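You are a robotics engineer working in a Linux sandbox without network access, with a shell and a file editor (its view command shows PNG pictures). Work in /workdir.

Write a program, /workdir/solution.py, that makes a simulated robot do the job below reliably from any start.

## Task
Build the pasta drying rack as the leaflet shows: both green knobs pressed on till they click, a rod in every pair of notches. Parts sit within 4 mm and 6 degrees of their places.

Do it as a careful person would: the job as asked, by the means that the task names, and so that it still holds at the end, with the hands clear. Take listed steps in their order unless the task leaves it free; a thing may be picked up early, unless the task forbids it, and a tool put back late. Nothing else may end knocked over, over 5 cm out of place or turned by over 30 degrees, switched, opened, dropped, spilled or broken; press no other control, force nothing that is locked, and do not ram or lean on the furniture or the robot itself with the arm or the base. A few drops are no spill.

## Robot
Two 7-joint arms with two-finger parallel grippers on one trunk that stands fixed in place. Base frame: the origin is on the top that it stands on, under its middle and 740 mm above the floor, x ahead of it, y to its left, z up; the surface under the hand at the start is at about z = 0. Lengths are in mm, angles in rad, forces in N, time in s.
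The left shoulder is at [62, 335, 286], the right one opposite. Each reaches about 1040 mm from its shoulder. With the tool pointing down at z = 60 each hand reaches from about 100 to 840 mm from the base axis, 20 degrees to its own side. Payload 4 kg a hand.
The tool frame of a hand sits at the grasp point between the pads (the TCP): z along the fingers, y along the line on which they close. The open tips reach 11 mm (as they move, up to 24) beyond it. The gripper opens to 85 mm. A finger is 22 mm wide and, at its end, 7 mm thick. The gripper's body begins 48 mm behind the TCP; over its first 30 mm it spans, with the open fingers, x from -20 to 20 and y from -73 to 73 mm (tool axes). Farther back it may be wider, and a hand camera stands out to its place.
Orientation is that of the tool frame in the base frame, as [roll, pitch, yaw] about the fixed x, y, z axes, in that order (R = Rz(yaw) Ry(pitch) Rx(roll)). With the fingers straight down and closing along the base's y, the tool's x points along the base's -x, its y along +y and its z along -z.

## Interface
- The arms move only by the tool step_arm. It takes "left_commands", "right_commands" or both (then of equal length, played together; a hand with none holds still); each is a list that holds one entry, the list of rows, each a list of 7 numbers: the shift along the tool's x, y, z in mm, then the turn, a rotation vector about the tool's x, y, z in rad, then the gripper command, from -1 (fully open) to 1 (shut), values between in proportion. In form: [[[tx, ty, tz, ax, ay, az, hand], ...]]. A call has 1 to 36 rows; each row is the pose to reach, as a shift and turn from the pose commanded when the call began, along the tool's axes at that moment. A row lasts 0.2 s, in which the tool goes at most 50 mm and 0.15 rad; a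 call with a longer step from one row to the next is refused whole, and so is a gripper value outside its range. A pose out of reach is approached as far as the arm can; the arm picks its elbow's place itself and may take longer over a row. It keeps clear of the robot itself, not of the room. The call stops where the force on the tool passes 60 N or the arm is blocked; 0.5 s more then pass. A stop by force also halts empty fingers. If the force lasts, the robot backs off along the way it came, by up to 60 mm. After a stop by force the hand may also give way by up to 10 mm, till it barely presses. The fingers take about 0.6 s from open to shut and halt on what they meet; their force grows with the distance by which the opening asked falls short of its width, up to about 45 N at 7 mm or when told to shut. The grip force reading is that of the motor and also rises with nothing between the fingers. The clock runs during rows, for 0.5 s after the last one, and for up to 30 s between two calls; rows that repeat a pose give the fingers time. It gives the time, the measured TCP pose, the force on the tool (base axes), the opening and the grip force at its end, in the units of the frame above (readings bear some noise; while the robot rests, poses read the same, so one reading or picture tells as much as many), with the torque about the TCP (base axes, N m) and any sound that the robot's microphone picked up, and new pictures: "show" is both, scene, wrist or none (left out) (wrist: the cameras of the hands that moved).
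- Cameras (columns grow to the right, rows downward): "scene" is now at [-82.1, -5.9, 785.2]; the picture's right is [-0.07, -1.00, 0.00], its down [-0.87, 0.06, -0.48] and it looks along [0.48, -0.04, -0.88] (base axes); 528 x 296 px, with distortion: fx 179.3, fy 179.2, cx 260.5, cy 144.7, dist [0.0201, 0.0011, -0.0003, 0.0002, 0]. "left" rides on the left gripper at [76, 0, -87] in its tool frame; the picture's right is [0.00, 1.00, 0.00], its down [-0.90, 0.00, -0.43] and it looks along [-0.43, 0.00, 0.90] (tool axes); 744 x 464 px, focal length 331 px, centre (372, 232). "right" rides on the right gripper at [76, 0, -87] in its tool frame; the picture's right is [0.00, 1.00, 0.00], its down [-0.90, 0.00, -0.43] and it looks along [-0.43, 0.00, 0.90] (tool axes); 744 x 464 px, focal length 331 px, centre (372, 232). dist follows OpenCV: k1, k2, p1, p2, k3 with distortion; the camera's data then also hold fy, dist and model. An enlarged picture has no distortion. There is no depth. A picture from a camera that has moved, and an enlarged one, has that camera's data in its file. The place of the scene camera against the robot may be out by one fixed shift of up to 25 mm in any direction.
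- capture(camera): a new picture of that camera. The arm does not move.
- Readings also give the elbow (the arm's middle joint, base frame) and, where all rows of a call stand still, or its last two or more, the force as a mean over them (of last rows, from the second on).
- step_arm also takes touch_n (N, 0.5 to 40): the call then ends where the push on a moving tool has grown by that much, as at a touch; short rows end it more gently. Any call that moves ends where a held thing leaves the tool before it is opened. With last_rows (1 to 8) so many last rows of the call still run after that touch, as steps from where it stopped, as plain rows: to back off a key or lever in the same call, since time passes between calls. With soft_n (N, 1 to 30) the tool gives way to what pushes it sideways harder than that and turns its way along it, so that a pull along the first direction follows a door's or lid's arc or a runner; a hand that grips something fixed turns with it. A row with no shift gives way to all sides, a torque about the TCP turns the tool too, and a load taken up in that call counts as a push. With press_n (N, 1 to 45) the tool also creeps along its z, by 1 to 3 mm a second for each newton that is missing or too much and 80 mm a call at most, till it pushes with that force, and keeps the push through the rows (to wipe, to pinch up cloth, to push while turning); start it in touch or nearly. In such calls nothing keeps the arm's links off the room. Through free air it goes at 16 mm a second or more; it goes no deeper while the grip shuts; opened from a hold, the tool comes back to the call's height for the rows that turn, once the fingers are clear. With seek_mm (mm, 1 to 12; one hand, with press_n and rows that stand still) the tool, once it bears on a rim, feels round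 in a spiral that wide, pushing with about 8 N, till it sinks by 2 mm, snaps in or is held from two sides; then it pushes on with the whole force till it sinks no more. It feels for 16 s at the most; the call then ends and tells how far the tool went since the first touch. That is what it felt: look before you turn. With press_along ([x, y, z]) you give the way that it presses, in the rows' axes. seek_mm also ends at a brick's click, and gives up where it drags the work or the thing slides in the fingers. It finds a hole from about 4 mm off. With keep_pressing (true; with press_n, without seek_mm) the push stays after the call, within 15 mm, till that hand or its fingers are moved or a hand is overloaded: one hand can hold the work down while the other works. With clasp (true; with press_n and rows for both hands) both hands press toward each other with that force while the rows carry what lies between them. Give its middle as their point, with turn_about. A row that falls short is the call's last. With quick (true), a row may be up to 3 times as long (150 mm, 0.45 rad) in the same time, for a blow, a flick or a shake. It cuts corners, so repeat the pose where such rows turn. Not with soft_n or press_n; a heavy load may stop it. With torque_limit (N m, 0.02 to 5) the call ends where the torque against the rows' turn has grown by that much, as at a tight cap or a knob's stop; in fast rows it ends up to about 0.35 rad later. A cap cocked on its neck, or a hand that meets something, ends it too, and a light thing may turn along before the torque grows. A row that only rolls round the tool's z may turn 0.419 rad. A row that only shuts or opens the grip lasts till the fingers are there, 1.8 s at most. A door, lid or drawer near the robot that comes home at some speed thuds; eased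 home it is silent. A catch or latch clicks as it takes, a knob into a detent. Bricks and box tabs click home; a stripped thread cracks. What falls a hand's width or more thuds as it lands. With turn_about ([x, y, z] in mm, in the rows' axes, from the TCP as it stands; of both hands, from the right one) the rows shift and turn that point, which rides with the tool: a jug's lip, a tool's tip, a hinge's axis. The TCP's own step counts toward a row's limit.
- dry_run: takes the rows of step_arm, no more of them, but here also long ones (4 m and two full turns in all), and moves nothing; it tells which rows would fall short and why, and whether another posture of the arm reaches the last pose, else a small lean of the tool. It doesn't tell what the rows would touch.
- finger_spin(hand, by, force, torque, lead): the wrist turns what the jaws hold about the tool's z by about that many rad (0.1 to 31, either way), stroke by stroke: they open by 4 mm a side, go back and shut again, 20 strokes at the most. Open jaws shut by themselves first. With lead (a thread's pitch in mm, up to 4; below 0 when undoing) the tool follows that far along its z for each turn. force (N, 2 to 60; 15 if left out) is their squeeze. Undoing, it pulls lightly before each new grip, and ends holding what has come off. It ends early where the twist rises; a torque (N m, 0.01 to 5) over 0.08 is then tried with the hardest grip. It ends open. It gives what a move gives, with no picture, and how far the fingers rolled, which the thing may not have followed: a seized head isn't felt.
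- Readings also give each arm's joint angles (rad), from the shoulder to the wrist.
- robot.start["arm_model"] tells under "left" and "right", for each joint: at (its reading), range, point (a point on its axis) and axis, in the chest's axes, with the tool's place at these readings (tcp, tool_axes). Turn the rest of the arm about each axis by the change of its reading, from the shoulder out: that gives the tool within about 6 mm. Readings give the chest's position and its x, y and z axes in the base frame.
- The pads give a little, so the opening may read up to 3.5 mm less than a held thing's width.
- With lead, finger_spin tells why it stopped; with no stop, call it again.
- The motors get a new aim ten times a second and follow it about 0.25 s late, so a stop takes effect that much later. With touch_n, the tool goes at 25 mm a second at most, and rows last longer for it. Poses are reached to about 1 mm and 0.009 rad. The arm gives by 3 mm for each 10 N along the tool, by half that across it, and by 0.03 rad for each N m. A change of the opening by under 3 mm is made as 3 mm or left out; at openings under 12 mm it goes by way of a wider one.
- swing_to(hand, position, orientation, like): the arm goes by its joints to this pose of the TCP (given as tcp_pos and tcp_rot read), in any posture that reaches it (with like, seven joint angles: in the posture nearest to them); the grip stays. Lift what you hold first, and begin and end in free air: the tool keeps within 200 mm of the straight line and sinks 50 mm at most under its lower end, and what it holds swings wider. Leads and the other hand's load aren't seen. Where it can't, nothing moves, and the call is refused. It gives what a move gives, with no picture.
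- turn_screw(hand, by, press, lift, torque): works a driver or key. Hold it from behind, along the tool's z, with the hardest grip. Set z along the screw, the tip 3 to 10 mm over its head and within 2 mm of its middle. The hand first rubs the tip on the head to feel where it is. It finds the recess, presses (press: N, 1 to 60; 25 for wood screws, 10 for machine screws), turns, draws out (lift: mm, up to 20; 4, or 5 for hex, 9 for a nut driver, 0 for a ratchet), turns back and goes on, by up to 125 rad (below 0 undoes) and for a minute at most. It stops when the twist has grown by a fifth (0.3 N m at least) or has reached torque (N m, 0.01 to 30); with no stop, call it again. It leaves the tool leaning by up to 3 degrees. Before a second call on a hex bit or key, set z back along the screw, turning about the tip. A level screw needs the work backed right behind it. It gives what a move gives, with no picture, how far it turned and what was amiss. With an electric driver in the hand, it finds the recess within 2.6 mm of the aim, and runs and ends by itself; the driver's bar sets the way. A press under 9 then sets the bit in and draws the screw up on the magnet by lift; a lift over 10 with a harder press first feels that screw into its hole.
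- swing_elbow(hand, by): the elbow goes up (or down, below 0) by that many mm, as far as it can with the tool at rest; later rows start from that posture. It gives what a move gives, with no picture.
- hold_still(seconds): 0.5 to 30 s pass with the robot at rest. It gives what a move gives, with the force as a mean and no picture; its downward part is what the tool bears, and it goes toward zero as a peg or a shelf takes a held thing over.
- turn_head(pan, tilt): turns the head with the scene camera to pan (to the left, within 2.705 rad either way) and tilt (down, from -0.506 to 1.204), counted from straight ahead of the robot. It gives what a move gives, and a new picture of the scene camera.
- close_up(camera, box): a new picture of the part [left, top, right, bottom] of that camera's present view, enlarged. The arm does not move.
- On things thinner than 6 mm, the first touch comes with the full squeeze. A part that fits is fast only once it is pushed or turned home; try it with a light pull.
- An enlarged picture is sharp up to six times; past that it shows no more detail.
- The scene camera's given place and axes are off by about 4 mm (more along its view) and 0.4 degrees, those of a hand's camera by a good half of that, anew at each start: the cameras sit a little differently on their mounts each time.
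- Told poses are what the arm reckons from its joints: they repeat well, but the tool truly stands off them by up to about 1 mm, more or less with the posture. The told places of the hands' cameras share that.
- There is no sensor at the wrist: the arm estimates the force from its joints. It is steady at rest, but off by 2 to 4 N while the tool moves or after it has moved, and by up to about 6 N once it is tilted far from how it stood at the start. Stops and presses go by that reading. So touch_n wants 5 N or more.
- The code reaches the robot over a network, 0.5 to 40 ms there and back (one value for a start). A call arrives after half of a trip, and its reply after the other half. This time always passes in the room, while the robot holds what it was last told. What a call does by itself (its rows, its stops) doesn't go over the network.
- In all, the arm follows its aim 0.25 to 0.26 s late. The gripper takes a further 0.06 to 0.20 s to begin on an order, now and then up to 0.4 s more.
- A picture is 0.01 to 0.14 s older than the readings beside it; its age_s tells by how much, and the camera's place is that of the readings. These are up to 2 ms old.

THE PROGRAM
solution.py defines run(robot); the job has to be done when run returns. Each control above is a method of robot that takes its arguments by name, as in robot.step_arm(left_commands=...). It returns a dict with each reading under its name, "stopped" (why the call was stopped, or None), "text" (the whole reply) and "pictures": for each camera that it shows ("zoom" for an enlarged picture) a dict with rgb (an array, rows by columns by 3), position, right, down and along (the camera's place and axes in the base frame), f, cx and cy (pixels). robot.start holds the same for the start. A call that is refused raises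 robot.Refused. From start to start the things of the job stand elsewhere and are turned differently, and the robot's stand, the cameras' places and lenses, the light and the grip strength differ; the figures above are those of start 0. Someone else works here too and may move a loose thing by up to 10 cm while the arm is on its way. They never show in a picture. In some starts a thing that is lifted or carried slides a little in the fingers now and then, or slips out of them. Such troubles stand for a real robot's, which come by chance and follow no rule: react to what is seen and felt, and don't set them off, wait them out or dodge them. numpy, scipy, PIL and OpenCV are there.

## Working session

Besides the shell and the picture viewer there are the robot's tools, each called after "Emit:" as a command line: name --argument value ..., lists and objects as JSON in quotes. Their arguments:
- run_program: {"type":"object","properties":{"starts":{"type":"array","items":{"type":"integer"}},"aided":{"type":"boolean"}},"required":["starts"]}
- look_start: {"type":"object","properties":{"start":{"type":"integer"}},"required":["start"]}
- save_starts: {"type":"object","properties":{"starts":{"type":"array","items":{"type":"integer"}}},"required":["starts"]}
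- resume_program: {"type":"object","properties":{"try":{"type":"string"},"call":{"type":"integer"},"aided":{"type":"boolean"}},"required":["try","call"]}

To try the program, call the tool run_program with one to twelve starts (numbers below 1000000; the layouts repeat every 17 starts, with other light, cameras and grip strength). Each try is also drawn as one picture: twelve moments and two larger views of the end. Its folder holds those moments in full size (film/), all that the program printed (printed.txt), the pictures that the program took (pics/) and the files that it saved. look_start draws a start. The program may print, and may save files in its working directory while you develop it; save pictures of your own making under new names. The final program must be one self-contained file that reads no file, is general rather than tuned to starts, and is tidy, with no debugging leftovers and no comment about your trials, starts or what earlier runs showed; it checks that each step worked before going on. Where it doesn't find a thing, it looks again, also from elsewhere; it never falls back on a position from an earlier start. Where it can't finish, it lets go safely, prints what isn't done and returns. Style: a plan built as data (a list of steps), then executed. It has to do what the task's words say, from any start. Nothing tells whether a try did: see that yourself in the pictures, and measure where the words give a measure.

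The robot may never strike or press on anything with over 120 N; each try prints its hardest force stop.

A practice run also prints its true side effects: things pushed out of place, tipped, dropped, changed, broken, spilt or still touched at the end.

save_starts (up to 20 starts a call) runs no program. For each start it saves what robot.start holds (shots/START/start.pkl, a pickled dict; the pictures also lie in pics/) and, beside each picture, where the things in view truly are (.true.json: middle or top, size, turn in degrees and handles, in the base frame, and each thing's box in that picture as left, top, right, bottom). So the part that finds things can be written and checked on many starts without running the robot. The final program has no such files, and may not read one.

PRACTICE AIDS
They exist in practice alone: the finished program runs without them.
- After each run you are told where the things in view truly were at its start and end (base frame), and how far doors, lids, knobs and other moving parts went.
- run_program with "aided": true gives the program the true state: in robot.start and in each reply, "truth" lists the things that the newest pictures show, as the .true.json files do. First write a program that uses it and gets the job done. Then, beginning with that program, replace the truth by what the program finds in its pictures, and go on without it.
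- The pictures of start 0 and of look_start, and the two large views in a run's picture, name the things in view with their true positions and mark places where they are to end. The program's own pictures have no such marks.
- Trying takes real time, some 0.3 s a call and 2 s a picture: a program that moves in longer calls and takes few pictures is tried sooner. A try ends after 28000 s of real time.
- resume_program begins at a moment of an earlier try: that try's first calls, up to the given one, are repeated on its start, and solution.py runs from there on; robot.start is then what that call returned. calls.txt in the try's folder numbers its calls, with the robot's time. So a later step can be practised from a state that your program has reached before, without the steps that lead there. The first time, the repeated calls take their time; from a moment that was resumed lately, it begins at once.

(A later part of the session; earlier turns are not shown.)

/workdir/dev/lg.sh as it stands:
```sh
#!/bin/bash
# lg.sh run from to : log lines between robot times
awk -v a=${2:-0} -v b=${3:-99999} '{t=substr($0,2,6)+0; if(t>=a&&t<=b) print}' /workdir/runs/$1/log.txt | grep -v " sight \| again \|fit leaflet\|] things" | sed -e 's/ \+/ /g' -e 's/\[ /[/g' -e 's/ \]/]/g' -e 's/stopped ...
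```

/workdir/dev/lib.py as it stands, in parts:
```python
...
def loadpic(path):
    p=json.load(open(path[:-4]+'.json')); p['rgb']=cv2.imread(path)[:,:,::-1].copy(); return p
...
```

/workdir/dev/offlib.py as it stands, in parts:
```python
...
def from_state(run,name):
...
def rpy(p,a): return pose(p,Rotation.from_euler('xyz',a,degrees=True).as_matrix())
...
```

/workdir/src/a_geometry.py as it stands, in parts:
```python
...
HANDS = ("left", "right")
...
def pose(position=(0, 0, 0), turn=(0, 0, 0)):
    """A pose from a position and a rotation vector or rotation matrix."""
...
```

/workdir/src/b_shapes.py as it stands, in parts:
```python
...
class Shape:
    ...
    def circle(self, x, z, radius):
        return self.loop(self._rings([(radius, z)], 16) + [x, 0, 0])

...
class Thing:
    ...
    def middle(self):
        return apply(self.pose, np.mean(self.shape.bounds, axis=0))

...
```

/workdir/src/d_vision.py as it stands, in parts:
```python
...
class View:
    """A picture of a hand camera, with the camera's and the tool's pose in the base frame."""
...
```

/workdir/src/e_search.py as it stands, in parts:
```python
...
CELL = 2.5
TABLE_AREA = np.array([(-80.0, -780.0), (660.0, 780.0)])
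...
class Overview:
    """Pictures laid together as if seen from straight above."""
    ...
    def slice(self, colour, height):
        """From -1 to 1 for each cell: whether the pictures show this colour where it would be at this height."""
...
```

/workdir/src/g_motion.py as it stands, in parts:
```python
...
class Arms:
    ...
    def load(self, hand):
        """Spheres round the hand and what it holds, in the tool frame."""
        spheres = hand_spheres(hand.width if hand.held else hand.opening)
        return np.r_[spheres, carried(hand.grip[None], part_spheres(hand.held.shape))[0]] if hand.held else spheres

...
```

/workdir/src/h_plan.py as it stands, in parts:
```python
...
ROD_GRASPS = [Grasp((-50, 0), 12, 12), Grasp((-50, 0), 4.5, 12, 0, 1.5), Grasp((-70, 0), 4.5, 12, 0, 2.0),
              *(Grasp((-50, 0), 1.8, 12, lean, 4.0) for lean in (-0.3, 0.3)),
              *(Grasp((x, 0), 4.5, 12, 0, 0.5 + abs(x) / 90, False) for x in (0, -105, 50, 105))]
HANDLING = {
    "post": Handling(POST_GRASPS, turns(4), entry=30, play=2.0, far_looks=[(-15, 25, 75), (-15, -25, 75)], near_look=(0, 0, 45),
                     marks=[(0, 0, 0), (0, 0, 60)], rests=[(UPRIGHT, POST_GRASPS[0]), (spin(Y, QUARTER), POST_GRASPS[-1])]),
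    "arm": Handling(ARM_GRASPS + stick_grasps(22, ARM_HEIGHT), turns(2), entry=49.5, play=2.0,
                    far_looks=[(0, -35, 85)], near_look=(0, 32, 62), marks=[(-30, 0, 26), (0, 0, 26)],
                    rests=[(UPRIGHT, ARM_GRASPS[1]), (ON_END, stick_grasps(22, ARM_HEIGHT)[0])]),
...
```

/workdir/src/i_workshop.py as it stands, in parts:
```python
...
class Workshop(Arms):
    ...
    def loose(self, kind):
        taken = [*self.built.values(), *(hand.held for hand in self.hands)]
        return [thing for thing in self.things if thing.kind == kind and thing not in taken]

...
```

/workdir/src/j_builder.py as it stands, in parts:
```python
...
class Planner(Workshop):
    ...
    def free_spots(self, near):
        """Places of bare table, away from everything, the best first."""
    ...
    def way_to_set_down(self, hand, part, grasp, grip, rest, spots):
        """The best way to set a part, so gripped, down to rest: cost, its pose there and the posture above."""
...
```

```bash
cd /workdir && dev/lg.sh 019_start17 300 420 200 | grep -v "inspect rod\|inspect knob"; dev/lg.sh 019_start17 612 644 220
```

```text
[301.5] fit inspect arm 2 [296.7 31.9 222.6] rpy[-0.1 0.2 -175.] sup 1.00 fill 0.84 ev 616 len 365 #24 moved [0.2 0.2 0.9] rpy[-0.1 0.2 -0.1] 
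[301.5] STEP tie bar cpu 41
[301.5] choice left cost 0.6 thing [346. 282. 13.] grasp (-30, 6) lean 0.0 tool [348.6 252.7 33.6] rpy[-180. -0.4 -84.6] setdown False q [0.2 0.33 0. 2.09 -0.01 0.72 1.28]
[318.9] fit examine bar [347.4 281.8 8.4] rpy[-0. 0. 95.2] sup 1.00 fill 0.86 ev 1073 len 840 #25 moved [-0.8 -1.6 1.7] rpy[0. -0.4 -0.2] 
[327.7] TROUBLE Trouble("the bar wasn't caught") ['carry_out:1892', 'seize:1747']
[384.2] fit inspect post 1 [315.2 -176.9 21.8] rpy[-0.1 -0. 95.6] sup 0.94 fill 0.93 ev 766 len 726 #26 moved [-0.3 0.3 0.] rpy[-0.1 -0. 0.7] 
[384.2] fit inspect post 2 [296.9 32.1 19.8] rpy[0. 0.3 94.8] sup 0.96 fill 0.86 ev 1185 len 894 #27 moved [-0.5 0.7 -1.9] rpy[0. 0.3 -0.1] 
[384.2] fit inspect arm 1 [314.9 -176.8 222.6] rpy[-0.4 0. -174.8] sup 0.99 fill 0.95 ev 3183 len 1761 #28 moved [-0.2 -0.2 0.8] rpy[-0.4 0. 0.3] 
[384.2] fit inspect arm 2 [296.6 32.5 223.1] rpy[0.9 0. -175.2] sup 0.92 fill 0.86 ev 2781 len 1925 #29 moved [0.4 0.9 3.3] rpy[0.9 0. -0.1] 
[384.2] fit inspect tie bar [305. -69.5 247.] rpy[0. 0.2 95.6] sup 0.13 fill 0.22 ev -1009 len 1244 #30 moved [2.3 0.6 0.2] rpy[0. 0.2 0.8] 
[384.2] STEP tie bar cpu 58
[384.2] choice right cost 1.0 thing [276. 280. 14.] grasp (-30, 6) lean 0.0 tool [273.2 310.2 34.2] rpy[180. 0.1 95.6] setdown False q [1.32 0.98 0. 0.81 0. 1.35 0.35]
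[405.4] route right [[131.0, -670.0, 401.0], [98.0, -530.0, 427.0], [223.0, 305.0, 139.0]]
[614.6] fit examine rod [395.5 -394.3 26.8] rpy[0. 0. 90.] sup 0.97 fill 1.00 ev 719 len 764 #73 moved [-2.1 -0.4 3.1] rpy[0. -1.9 -0.3] 
[621.5] fit held rod (1) [395.4 -394.4 27.3] rpy[0.2 -0.1 -90.] sup 1.00 fill 1.00 ev 179 len 179 #74 moved [-0.6 0. 0.4] rpy[-0. -0.2 0.1]  grip [-49.4 0. 12.4] rpy[180. 0.2 179.9]
[622.7] route right [[395.0, -344.0, 75.0], [395.0, -273.0, 378.0], [278.0, -216.0, 322.0]]
[628.4] fit held rod (1) [282.4 -265.6 302.7] rpy[-0. 6.4 -85.3] sup 0.98 fill 1.00 ev 371 len 377 #75 moved [-0.5 -0.1 -7.2] rpy[-0. 6.4 -0.1]  grip [-49. -0.1 19.6] rpy[180. -6.1 -179.9]
[630.5] fit held rod (1) [283.3 -265.9 309.] rpy[0.3 0.4 -84.9] sup 1.00 fill 1.00 ev 391 len 391 #76 moved [-0. -0. -0.2] rpy[-0. 0.1 -0.]  grip [-49. -0.1 19.8] rpy[180. -6.2 -179.9]
[630.5] route right [[279.0, -215.0, 324.0], [253.0, -158.0, 318.0], [262.0, -25.0, 299.0]]
[634.4] fit held rod (1) [266.7 -76.3 283.8] rpy[0.2 0.3 -84.8] sup 1.00 fill 1.00 ev 401 len 401 #77 moved [-0. -0.1 -0.8] rpy[0. 0.4 -0.]  grip [-48.8 -0.2 20.5] rpy[180. -6.6 -179.9]
[634.4] fit mate arm [315. -176.9 222.5] rpy[0.4 0.1 -174.8] sup 0.99 fill 0.97 ev 1692 len 835 #78 moved [0.1 0.1 -0.1] rpy[0.1 -0. -0.] 
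[634.4] fit mate arm [296.9 32.7 222.8] rpy[0.1 0.1 -175.] sup 0.96 fill 0.91 ev 1412 len 714 #79 moved [-0.2 0.1 0.1] rpy[0.1 0. 0.] 
[638.9] insert rod 2 short 3.6 rel [0. 0. 3.6] rpy[0. 0.1 -0.2] F [-0.9 -2.2 2.3]
[643.5] fit inspect rod 2 [266. -72.1 244.5] rpy[-0. 1.1 95.] sup 0.94 fill 0.93 ev 406 len 459 #80 moved [3.4 -0.3 -0.2] rpy[-0. 1.1 0.1] 
[643.5] STEP rod 2 cpu 77
[643.5] choice right cost 5.2 thing [355. -394. 27.] grasp (-50, 0) lean 0.0 tool [355.6 -444. 39.6] rpy[180. -0. -89.9] setdown False q [-0.44 0.18 0. 2.29 -0. 0.67 -1.13]
[643.5] route right [[262.0, -16.0, 347.0], [356.0, -150.0, 392.0], [306.0, -444.0, 145.0]]
```

```bash
cd /workdir && dev/lg.sh 019_start21 585 735 220 | grep -v "mate arm\|inspect \(post\|arm\|knob\|tie\)"; dev/lg.sh 019_start27 355 386 300; ls runs/019_start27/film; cat runs/019_start27/calls.txt | awk '$2>378 && $2<392'
```

```text
[587.5] fit examine rod [234. -351.9 26.] rpy[0. 0.1 76.8] sup 0.97 fill 0.81 ev 733 len 779 #68 moved [0.5 -0.3 0.4] rpy[0. 0.5 0.2] 
[594.6] fit held rod (1) [233.6 -351.8 27.9] rpy[0.1 -0.4 -103.3] sup 1.00 fill 0.74 ev 176 len 176 #69 moved [-0.6 0. 1.2] rpy[-0. -0.1 0.1]  grip [-48.4 0. 11.6] rpy[180. 0.1 179.9]
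[596.0] route left [[245.0, -304.0, 74.0], [224.0, -257.0, 305.0], [244.0, -161.0, 321.0]]
[600.4] fit held rod (1) [234.4 -209.2 309.1] rpy[-0.1 0.1 -100.9] sup 0.99 fill 0.55 ev 364 len 370 #70 moved [-0.1 -0.1 -1.7] rpy[-0. 0.4 -0.1]  grip [-48.3 -0.1 13.3] rpy[180. -0.3 179.9]
[604.1] fit held rod (1) [270.6 -23.7 282.9] rpy[0. 0.6 -101.] sup 0.98 fill 0.58 ev 358 len 368 #71 moved [-0. -0. -1.4] rpy[0. 0.8 -0.]  grip [-48.3 -0.1 14.7] rpy[180. -1.1 180.]
[608.7] insert rod 4 short 2.9 rel [0.2 0.1 2.9] rpy[0.2 -0.3 -0.3] F [0.1 0.4 2.6]
[613.1] fit inspect rod 4 [270.5 -23.6 243.9] rpy[0. -0.2 79.3] sup 0.94 fill 0.66 ev 421 len 465 #74 moved [-1.1 -0. -0.5] rpy[0. -0.2 0.] 
[613.1] STEP rod 5 cpu 69
[613.1] choice left cost 6.0 thing [272. -361. 25.] grasp (-50, 0) lean 0.0 tool [284. -312.6 38.2] rpy[-180. -0.6 76.5] setdown False q [1.3 0.99 -0. 0.79 0.01 1.37 -2.64]
[613.1] route left [[281.0, 27.0, 345.0], [234.0, -176.0, 310.0], [235.0, -302.0, 143.0]]
[621.2] fit examine rod [273.7 -357.9 25.8] rpy[0. 0.2 76.8] sup 0.98 fill 0.43 ev 756 len 790 #75 moved [3.5 -0.6 0.4] rpy[0. 0.8 0.3] 
[628.2] fit held rod (1) [271.9 -360.7 27.6] rpy[-0.1 -0.3 -103.5] sup 1.00 fill 0.57 ev 170 len 170 #76 moved [2.6 -0. 1.] rpy[-0. 0.1 0.1]  grip [-51.5 -0. 12.3] rpy[180. -0.1 179.9]
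[629.4] route left [[285.0, -310.0, 74.0], [424.0, -295.0, 288.0], [370.0, -66.0, 457.0], [479.0, 81.0, 322.0]]
[638.5] fit held rod (1) [487.8 129.7 309.] rpy[0.1 0. 79.3] sup 0.96 fill 0.59 ev 329 len 351 #77 moved [-0.1 -0.1 -0.2] rpy[0. -0.3 -0.1]  grip [-51.4 -0.1 12.6] rpy[180. 0.3 -180.]
[641.6] fit held rod (1) [452.3 -56.9 284.1] rpy[0. 0.8 78.9] sup 0.97 fill 0.52 ev 329 len 345 #78 moved [-0. 0.1 -0.7] rpy[-0. 0.4 0.]  grip [-51.4 -0.1 13.3] rpy[180. -0.1 180.]
[645.2] insert rod 5 short 2.9 rel [-0.3 -0.2 2.9] rpy[0.2 0.1 -0.3] F [1.2 0.8 -0.1]
[649.6] fit inspect rod 5 [452.8 -56.8 243.3] rpy[-0. -0.7 79.2] sup 0.96 fill 0.43 ev 389 len 419 #81 moved [-1. -0.5 -1.1] rpy[-0. -0.7 0.] 
[649.6] STEP rod 6 cpu 73
[649.6] choice right cost 4.7 thing [311. -371. 25.] grasp (-50, 0) lean 0.0 tool [325.9 -323.3 37.6] rpy[-165.7 -0.5 76.5] setdown False q [-0.08 0.49 0. 1.9 -0.06 1. 1.45]
[664.3] fit examine rod [311.9 -370.3 25.7] rpy[0. -0.1 76.7] sup 1.00 fill 0.72 ev 739 len 739 #82 moved [1. -0.4 0.5] rpy[0. 0.4 0.1] 
[671.1] fit held rod (1) [311.2 -370.5 27.6] rpy[-14.1 -0.4 -103.] sup 1.00 fill 0.98 ev 165 len 165 #83 moved [-0.5 0.2 1.5] rpy[-0. -0.5 0.2]  grip [-49.4 0.2 9.9] rpy[180. 0.5 179.8]
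[672.3] route right [[325.0, -321.0, 73.0], [207.0, -303.0, 303.0], [209.0, -154.0, 320.0]]
[677.2] fit held rod (1) [198.6 -202.4 308.8] rpy[-0. -0.2 -101.] sup 0.99 fill 0.71 ev 341 len 345 #84 moved [-0.1 -0.1 -0.1] rpy[-0. -0.4 -0.1]  grip [-49.3 0.1 10.] rpy[180. 0.9 179.9]
[680.2] fit held rod (1) [235.5 -15.8 282.3] rpy[-0.1 0.3 -100.9] sup 1.00 fill 0.76 ev 352 len 355 #85 moved [-0.1 -0.1 -1.7] rpy[-0. 0.3 -0.]  grip [-49.2 -0. 11.7] rpy[180. 0.6 179.9]
[683.9] insert rod 6 short 1.7 rel [0.2 -0.4 1.7] rpy[-0.1 0.2 -0.1] F [0.2 -1.5 -1.]
[688.3] fit inspect rod 6 [235.5 -16.2 244.1] rpy[-0. 0.2 79.2] sup 0.87 fill 0.69 ev 308 len 406 #88 moved [-0.9 0.6 -0.2] rpy[-0. 0.2 -0.] 
[730.3] fit inspect rod 1 [383.3 -43.4 244.8] rpy[-0. 0.3 79.] sup 0.98 fill 0.99 ev 1332 len 1377 #96 moved [-0.6 0.3 0.3] rpy[-0. 0.3 -0.2] 
[730.3] fit inspect rod 2 [304.6 -29.8 244.7] rpy[-0. 0.1 79.3] sup 0.94 fill 0.88 ev 1134 len 1272 #97 moved [-1.3 0.2 0.3] rpy[-0. 0.1 0.1] 
[730.3] fit inspect rod 3 [417.9 -48.5 244.9] rpy[-0. 0.2 79.1] sup 0.93 fill 0.95 ev 1277 len 1454 #98 moved [0.6 0.4 0.3] rpy[-0. 0.2 -0.1] 
[730.3] fit inspect rod 4 [270.5 -22.8 244.2] rpy[0.1 0.1 79.3] sup 0.94 fill 0.87 ev 1026 len 1135 #99 moved [-0.5 0. -0.2] rpy[0.1 0.1 0.1] 
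[730.3] fit inspect rod 5 [453.1 -51.5 245.1] rpy[-0. 0.3 79.] sup 0.86 fill 0.66 ev 854 len 1149 #100 moved [4. 0.2 0.5] rpy[-0. 0.3 -0.2] 
[730.3] fit inspect rod 6 [235.4 -16.8 244.1] rpy[0. -0.1 79.1] sup 0.96 fill 0.64 ev 983 len 1075 #101 moved [-0.9 0.5 -0.2] rpy[0. -0.1 -0.2] 
[730.3] STEP rod 5 cpu 86
[730.3] choice right cost 5.1 thing [331. -281. 10.] grasp (-50, 0) lean 0 tool [380. -292.6 29.3] rpy[-180. 0.7 -12.9] setdown False q [-0.04 0.28 0. 2.19 -0. 0.68 -0.18]
[355.7] reply right [370.9 -74. 293.8] rpy[179.3 23.3 178.5] w 24.5 F [-1.6 1.6 17.8] ['heard: snap']
[361.9] fit inspect knob 1 [375.9 -75.8 259.2] rpy[0.3 -0.2 179.8] sup 1.00 fill 1.00 ev 136 len 136 #37 moved [-1.4 -0.1 -1.3] rpy[0.3 -0.2 0.9] 
[361.9] STEP knob 2 cpu 48
[361.9] choice left cost 10.7 thing [455. 92. 12.] grasp (0, 0) lean 0 tool [451.6 96.6 30.3] rpy[171.1 14.8 90.2] setdown True q [0.44 0.33 -0. 2.24 -0.49 0.35 -1.59]
[380.1] fit examine knob [442.6 91.3 9.6] rpy[0. 81.4 4.] sup 0.93 fill 0.71 ev 337 len 386 #38 moved [0.9 -0. 0.8] rpy[-1.5 0. 0.2] 
[384.9] reply left [451.4 97.2 35.8] rpy[171.1 14.8 91.8] w 39.2 F [-0.5 -1.9 0.6] ["touch
[384.9] TROUBLE Trouble('the fingers met something') ['carry_out:1892', 'seize:1740']
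00_0s.png
01_18s.png
02_42s.png
03_92s.png
04_117s.png
05_148s.png
06_184s.png
07_222s.png
08_263s.png
09_310s.png
10_389s.png
11_442s.png
272 379.1 s step_arm
273 380.1 s hold_still
274 380.1 s capture
275 380.1 s close_up
276 381.4 s step_arm
277 382.5 s step_arm
278 384.9 s step_arm
279 385.9 s hold_still
280 388.9 s step_arm
281 389.9 s hold_still
```

View /workdir/runs/019_start27/o038.jpg

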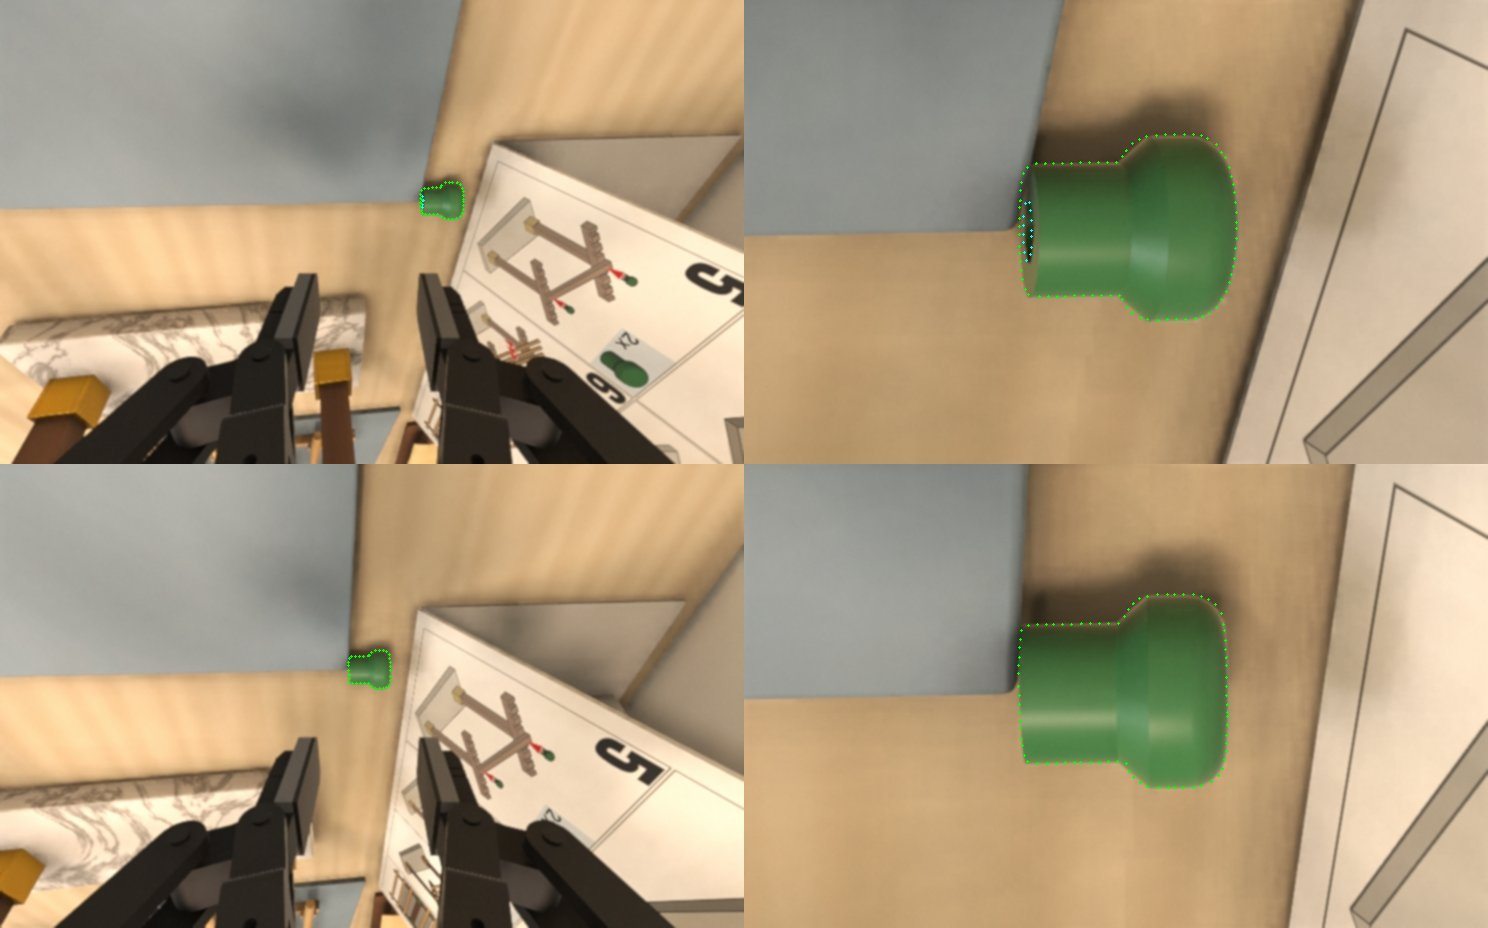

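```bash
cd /workdir && cat runs/019_start17/printed.txt | head; ls runs/019_start17/pics | head -5; ls runs/019_start17/pics | grep -c true; python3 - <<'EOF'
import cv2,numpy as np
a=cv2.imread('runs/019_start17/o080.jpg'); b=cv2.imread('runs/019_start21/o100.jpg')
print(a.shape,b.shape)
a=cv2.resize(a,None,fx=2,fy=2)
cv2.imwrite('/tmp/m.jpg',np.vstack([a[:500],b]))
EOF
```

```text
Setback: the bar wasn't caught.
Setback: the rod doesn't go in.
The rack is built.
000_left.json
000_left.png
000_right.json
000_right.png
000_scene.json
0
(464, 744, 3) (928, 1488, 3)
```

View /tmp/m.jpg

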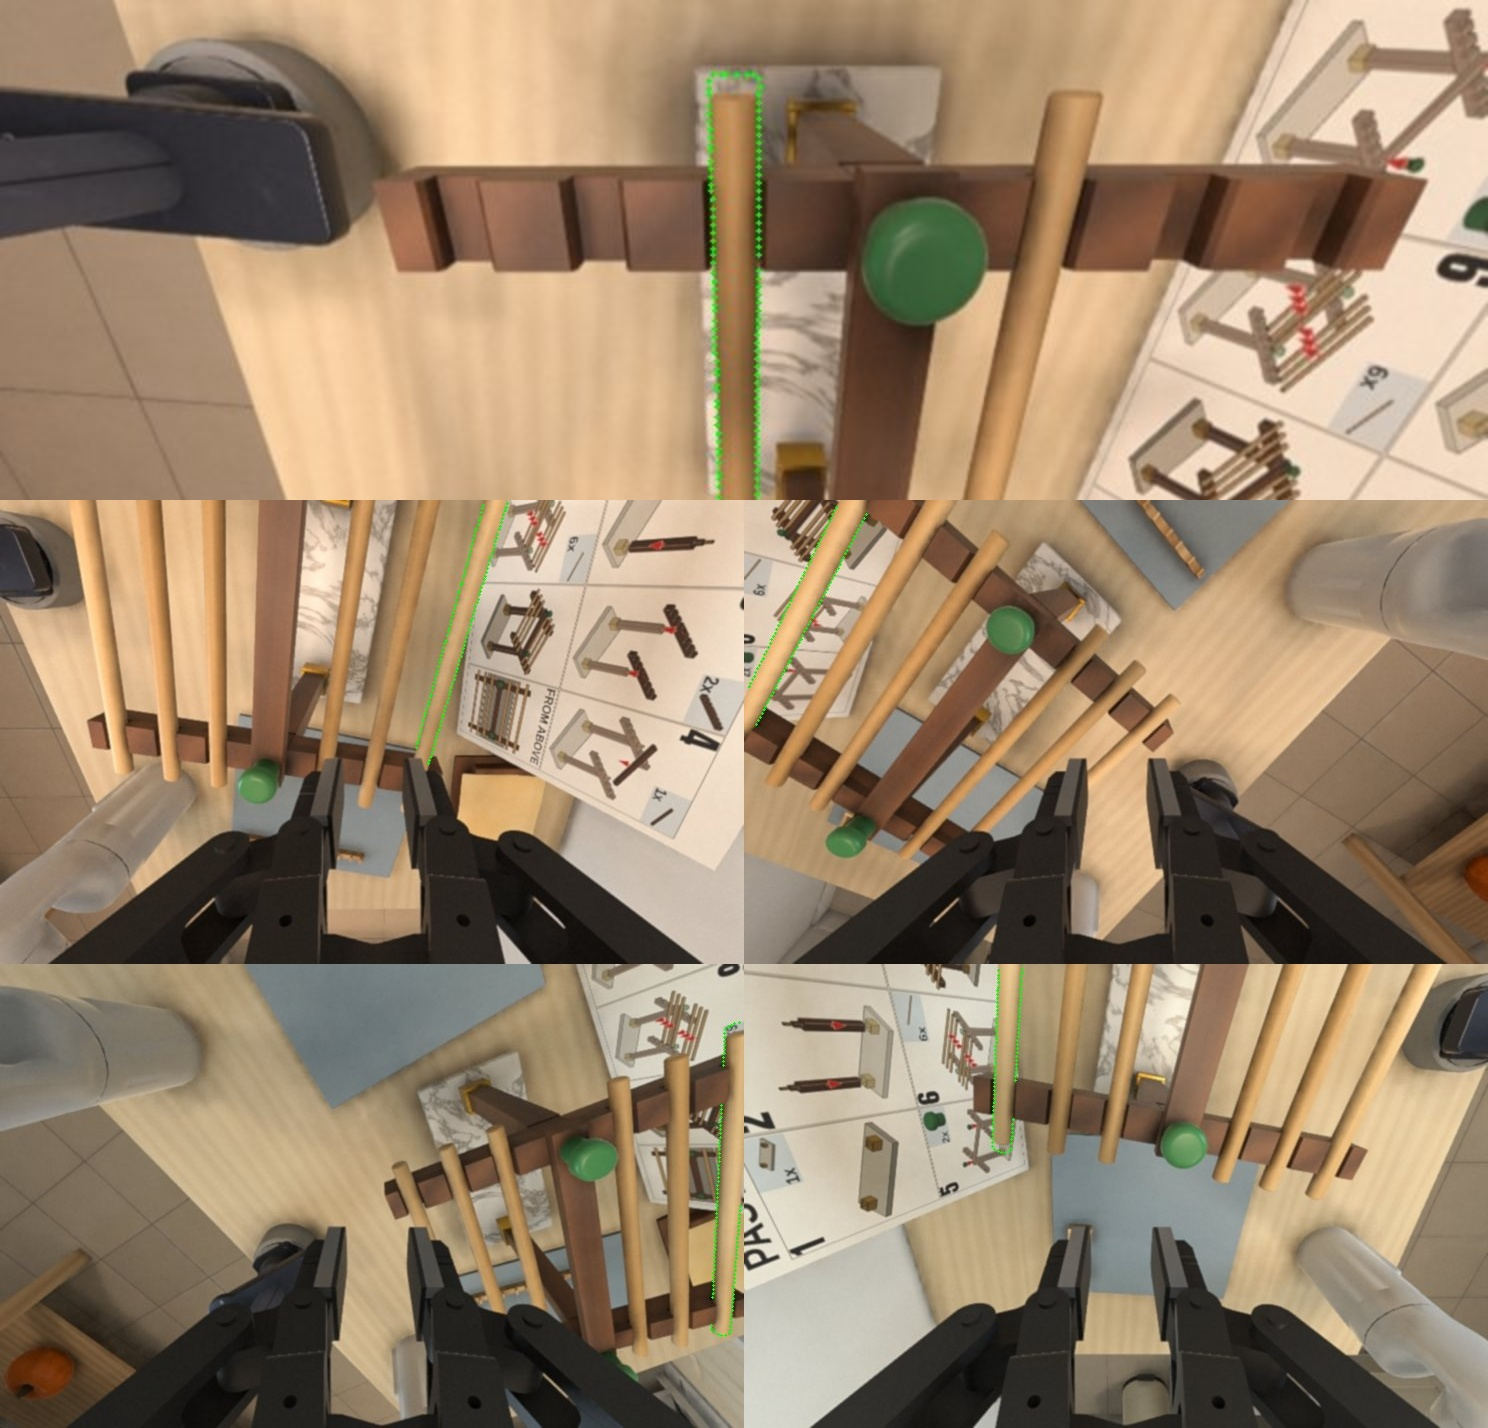

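```bash
cd /workdir && dev/lg.sh 019_start27 386 450 200;  grep again runs/019_start27/log.txt; cat >> dev/offlib.py <<'EOF'
def run_views(run,t0,t1,b):
    """non-zoom hand views between robot times"""
    d=f'/workdir/runs/{run}'; vs=[]
    for f in sorted(glob.glob(d+'/pics/*.json')):
        j=json.load(open(f)); name=f[:-5].split('_')[-1]
        if name in HANDS and t0<=j.get('time',j.get('t',-1))<=t1: vs.append(View(loadpic(f[:-5]+'.png'),24.5,b.hands[HANDS.index(name)].camera))
    return vs
EOF
cat runs/019_start28/pics/$(ls runs/019_start28/pics | tail -2 | head -1); ls runs/019_start28/pics | tail -24; tail -42 runs/019_start28/calls.txt | tr '\n' ';'
```

```text
[441.8] fit inspect post 1 [375. -75.9 21.6] rpy[-0. -0.1 179.2] sup 0.98 fill 0.88 ev 962 len 615 #39 moved [-0.4 -0.3 -0.5] rpy[-0. -0.1 0.2] 
[441.8] fit inspect post 2 [165.1 -72.7 22.3] rpy[0. 0.1 179.2] sup 1.00 fill 0.89 ev 856 len 739 #40 moved [-0.5 0.2 0.3] rpy[0. 0.1 0.2] 
[441.8] fit inspect arm 1 [375.2 -75.8 222.5] rpy[0.1 -0. -90.9] sup 0.96 fill 0.90 ev 3074 len 1525 #41 moved [-0.3 -0.1 0.9] rpy[0.1 -0. 0.1] 
[441.8] fit inspect arm 2 [164.7 -72.4 223.] rpy[-1.1 -0.1 -91.3] sup 0.96 fill 0.85 ev 2456 len 1251 #42 moved [-0.2 -0.2 0.7] rpy[-1.1 -0.1 -0.3] 
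[441.8] fit inspect tie bar [269.6 -74.1 248.9] rpy[-0.5 0. 179.1] sup 0.91 fill 0.83 ev 1578 len 1231 #43 moved [0.5 -0.2 0.9] rpy[-0.5 0. 0.1] 
[441.8] fit inspect knob 1 [375.2 -76. 260.1] rpy[0.1 0.2 179.5] sup 0.93 fill 0.95 ev 197 len 228 #44 moved [0. -0.2 0.] rpy[0.1 0.2 0.5] 
[441.8] Traceback (most recent call last):
[ 441.8]   fit base again [269.6 -74.4   0. ] rpy[  0.   0. 179.] sup 0.89 fill 0.71 ev 4040 len 4192 
{"position": [299.6, -636.1, 467.1], "right": [-1.0, 0.0022, -0.005], "down": [-0.0001, 0.903, 0.4298], "along": [0.0055, 0.4298, -0.903], "f": 330.8, "cx": 372.0, "cy": 232.0, "age_s": 0.022}581_right.json
581_right.png
587_right.json
587_right.png
595_left.json
595_left.png
598_left.json
598_left.png
601_left.json
601_left.png
604_left.json
604_left.png
608_left.json
608_left.png
612_right.json
612_right.png
615_right.json
615_right.png
618_right.json
618_right.png
621_right.json
621_right.png
624_right.json
624_right.png
539 769.8 s step_arm;540 770.9 s step_arm;541 773.1 s step_arm;542 774.6 s step_arm;543 775.6 s hold_still;544 775.6 s capture;545 776.8 s step_arm;546 780.1 s hold_still;547 781.1 s hold_still;548 784.0 s step_arm;549 787.3 s step_arm;550 789.5 s step_arm;551 790.5 s hold_still;552 790.5 s capture;553 792.5 s step_arm;554 793.5 s hold_still;555 793.5 s capture;556 796.6 s step_arm;557 797.6 s hold_still;558 797.6 s capture;559 800.0 s step_arm;560 801.0 s hold_still;561 801.1 s capture;562 805.8 s step_arm;563 806.8 s hold_still;564 806.8 s capture;565 812.3 s step_arm;566 817.2 s step_arm;567 818.2 s hold_still;568 818.2 s capture;569 823.0 s step_arm;570 824.0 s hold_still;571 824.0 s capture;572 826.5 s step_arm;573 827.5 s hold_still;574 827.5 s capture;575 830.6 s step_arm;576 831.6 s hold_still;577 831.6 s capture;578 834.3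 s step_arm;579 835.3 s hold_still;580 835.4 s capture;
```

```bash
cd /workdir && python3 - <<'EOF'
import re
s=open('dev/offlib.py').read()
s=s[:s.index('def run_views')]+'''def run_views(run,n0,n1,b):
    """non-zoom hand views between picture numbers"""
    d=f'/workdir/runs/{run}'; vs=[]
    for f in sorted(glob.glob(d+'/pics/*.json')):
        n,name=os.path.basename(f)[:-5].split('_')
        if name in HANDS and n0<=int(n)<=n1: vs.append(View(loadpic(f[:-5]+'.png'),24.5,b.hands[HANDS.index(name)].camera))
    return vs
'''
open('dev/offlib.py','w').write(s)
EOF
cat > dev/r2.py <<'EOF'
exec(open('/workdir/dev/offlib.py').read())
b=from_state('019_start28','state_0835.pkl'); h=b.hands[1]; b.views=run_views('019_start28',595,624,b); print(len(b.views))
h.held=min(b.loose('rod'),key=lambda t:np.linalg.norm(t.middle[:2]-(278,-404))); h.grip=rpy([-52.3,0.1,11.2],[180,0.4,180]); h.grasp=ROD_GRASPS[0]
spots=b.free_spots(h.pose[:3,3]); print(np.array(spots).tolist())
print(b.way_to_set_down(h,h.held,h.grasp,h.grip,HANDLING['rod'].rests[0],spots))
bare=Overview(b.views,TABLE_AREA).slice('table',0)
im=cv2.cvtColor(((bare+1)*127).astype('u1'),cv2.COLOR_GRAY2BGR)
for s in spots: cv2.circle(im,tuple(((s-TABLE_AREA[0])/CELL).astype(int).tolist()),4,(0,0,255),-1)
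cv2.imwrite('/tmp/m.jpg',cv2.resize(np.rot90(im),None,fx=1.5,fy=1.5)[:,::-1])
EOF
OMP_NUM_THREADS=1 python3 dev/r2.py
```

```text
10
[[120.0, -630.0], [225.0, -630.0], [120.0, -560.0], [120.0, -490.0], [400.0, -630.0], [295.0, 420.0], [365.0, 455.0], [225.0, 455.0], [120.0, -140.0], [435.0, 490.0], [470.0, -630.0], [295.0, 490.0], [155.0, 490.0], [330.0, -630.0], [120.0, 105.0], [470.0, 0.0]]
(inf, array([[   1.   ,    0.   ,    0.   ,  120.   ],
       [   0.   ,    1.   ,    0.   , -630.   ],
       [   0.   ,    0.   ,    1.   ,   14.314],
       [   0.   ,    0.   ,    0.   ,    1.   ]]), array([-1.542,  0.385, -0.   ,  2.288,  0.016,  0.469, -1.614]))
```

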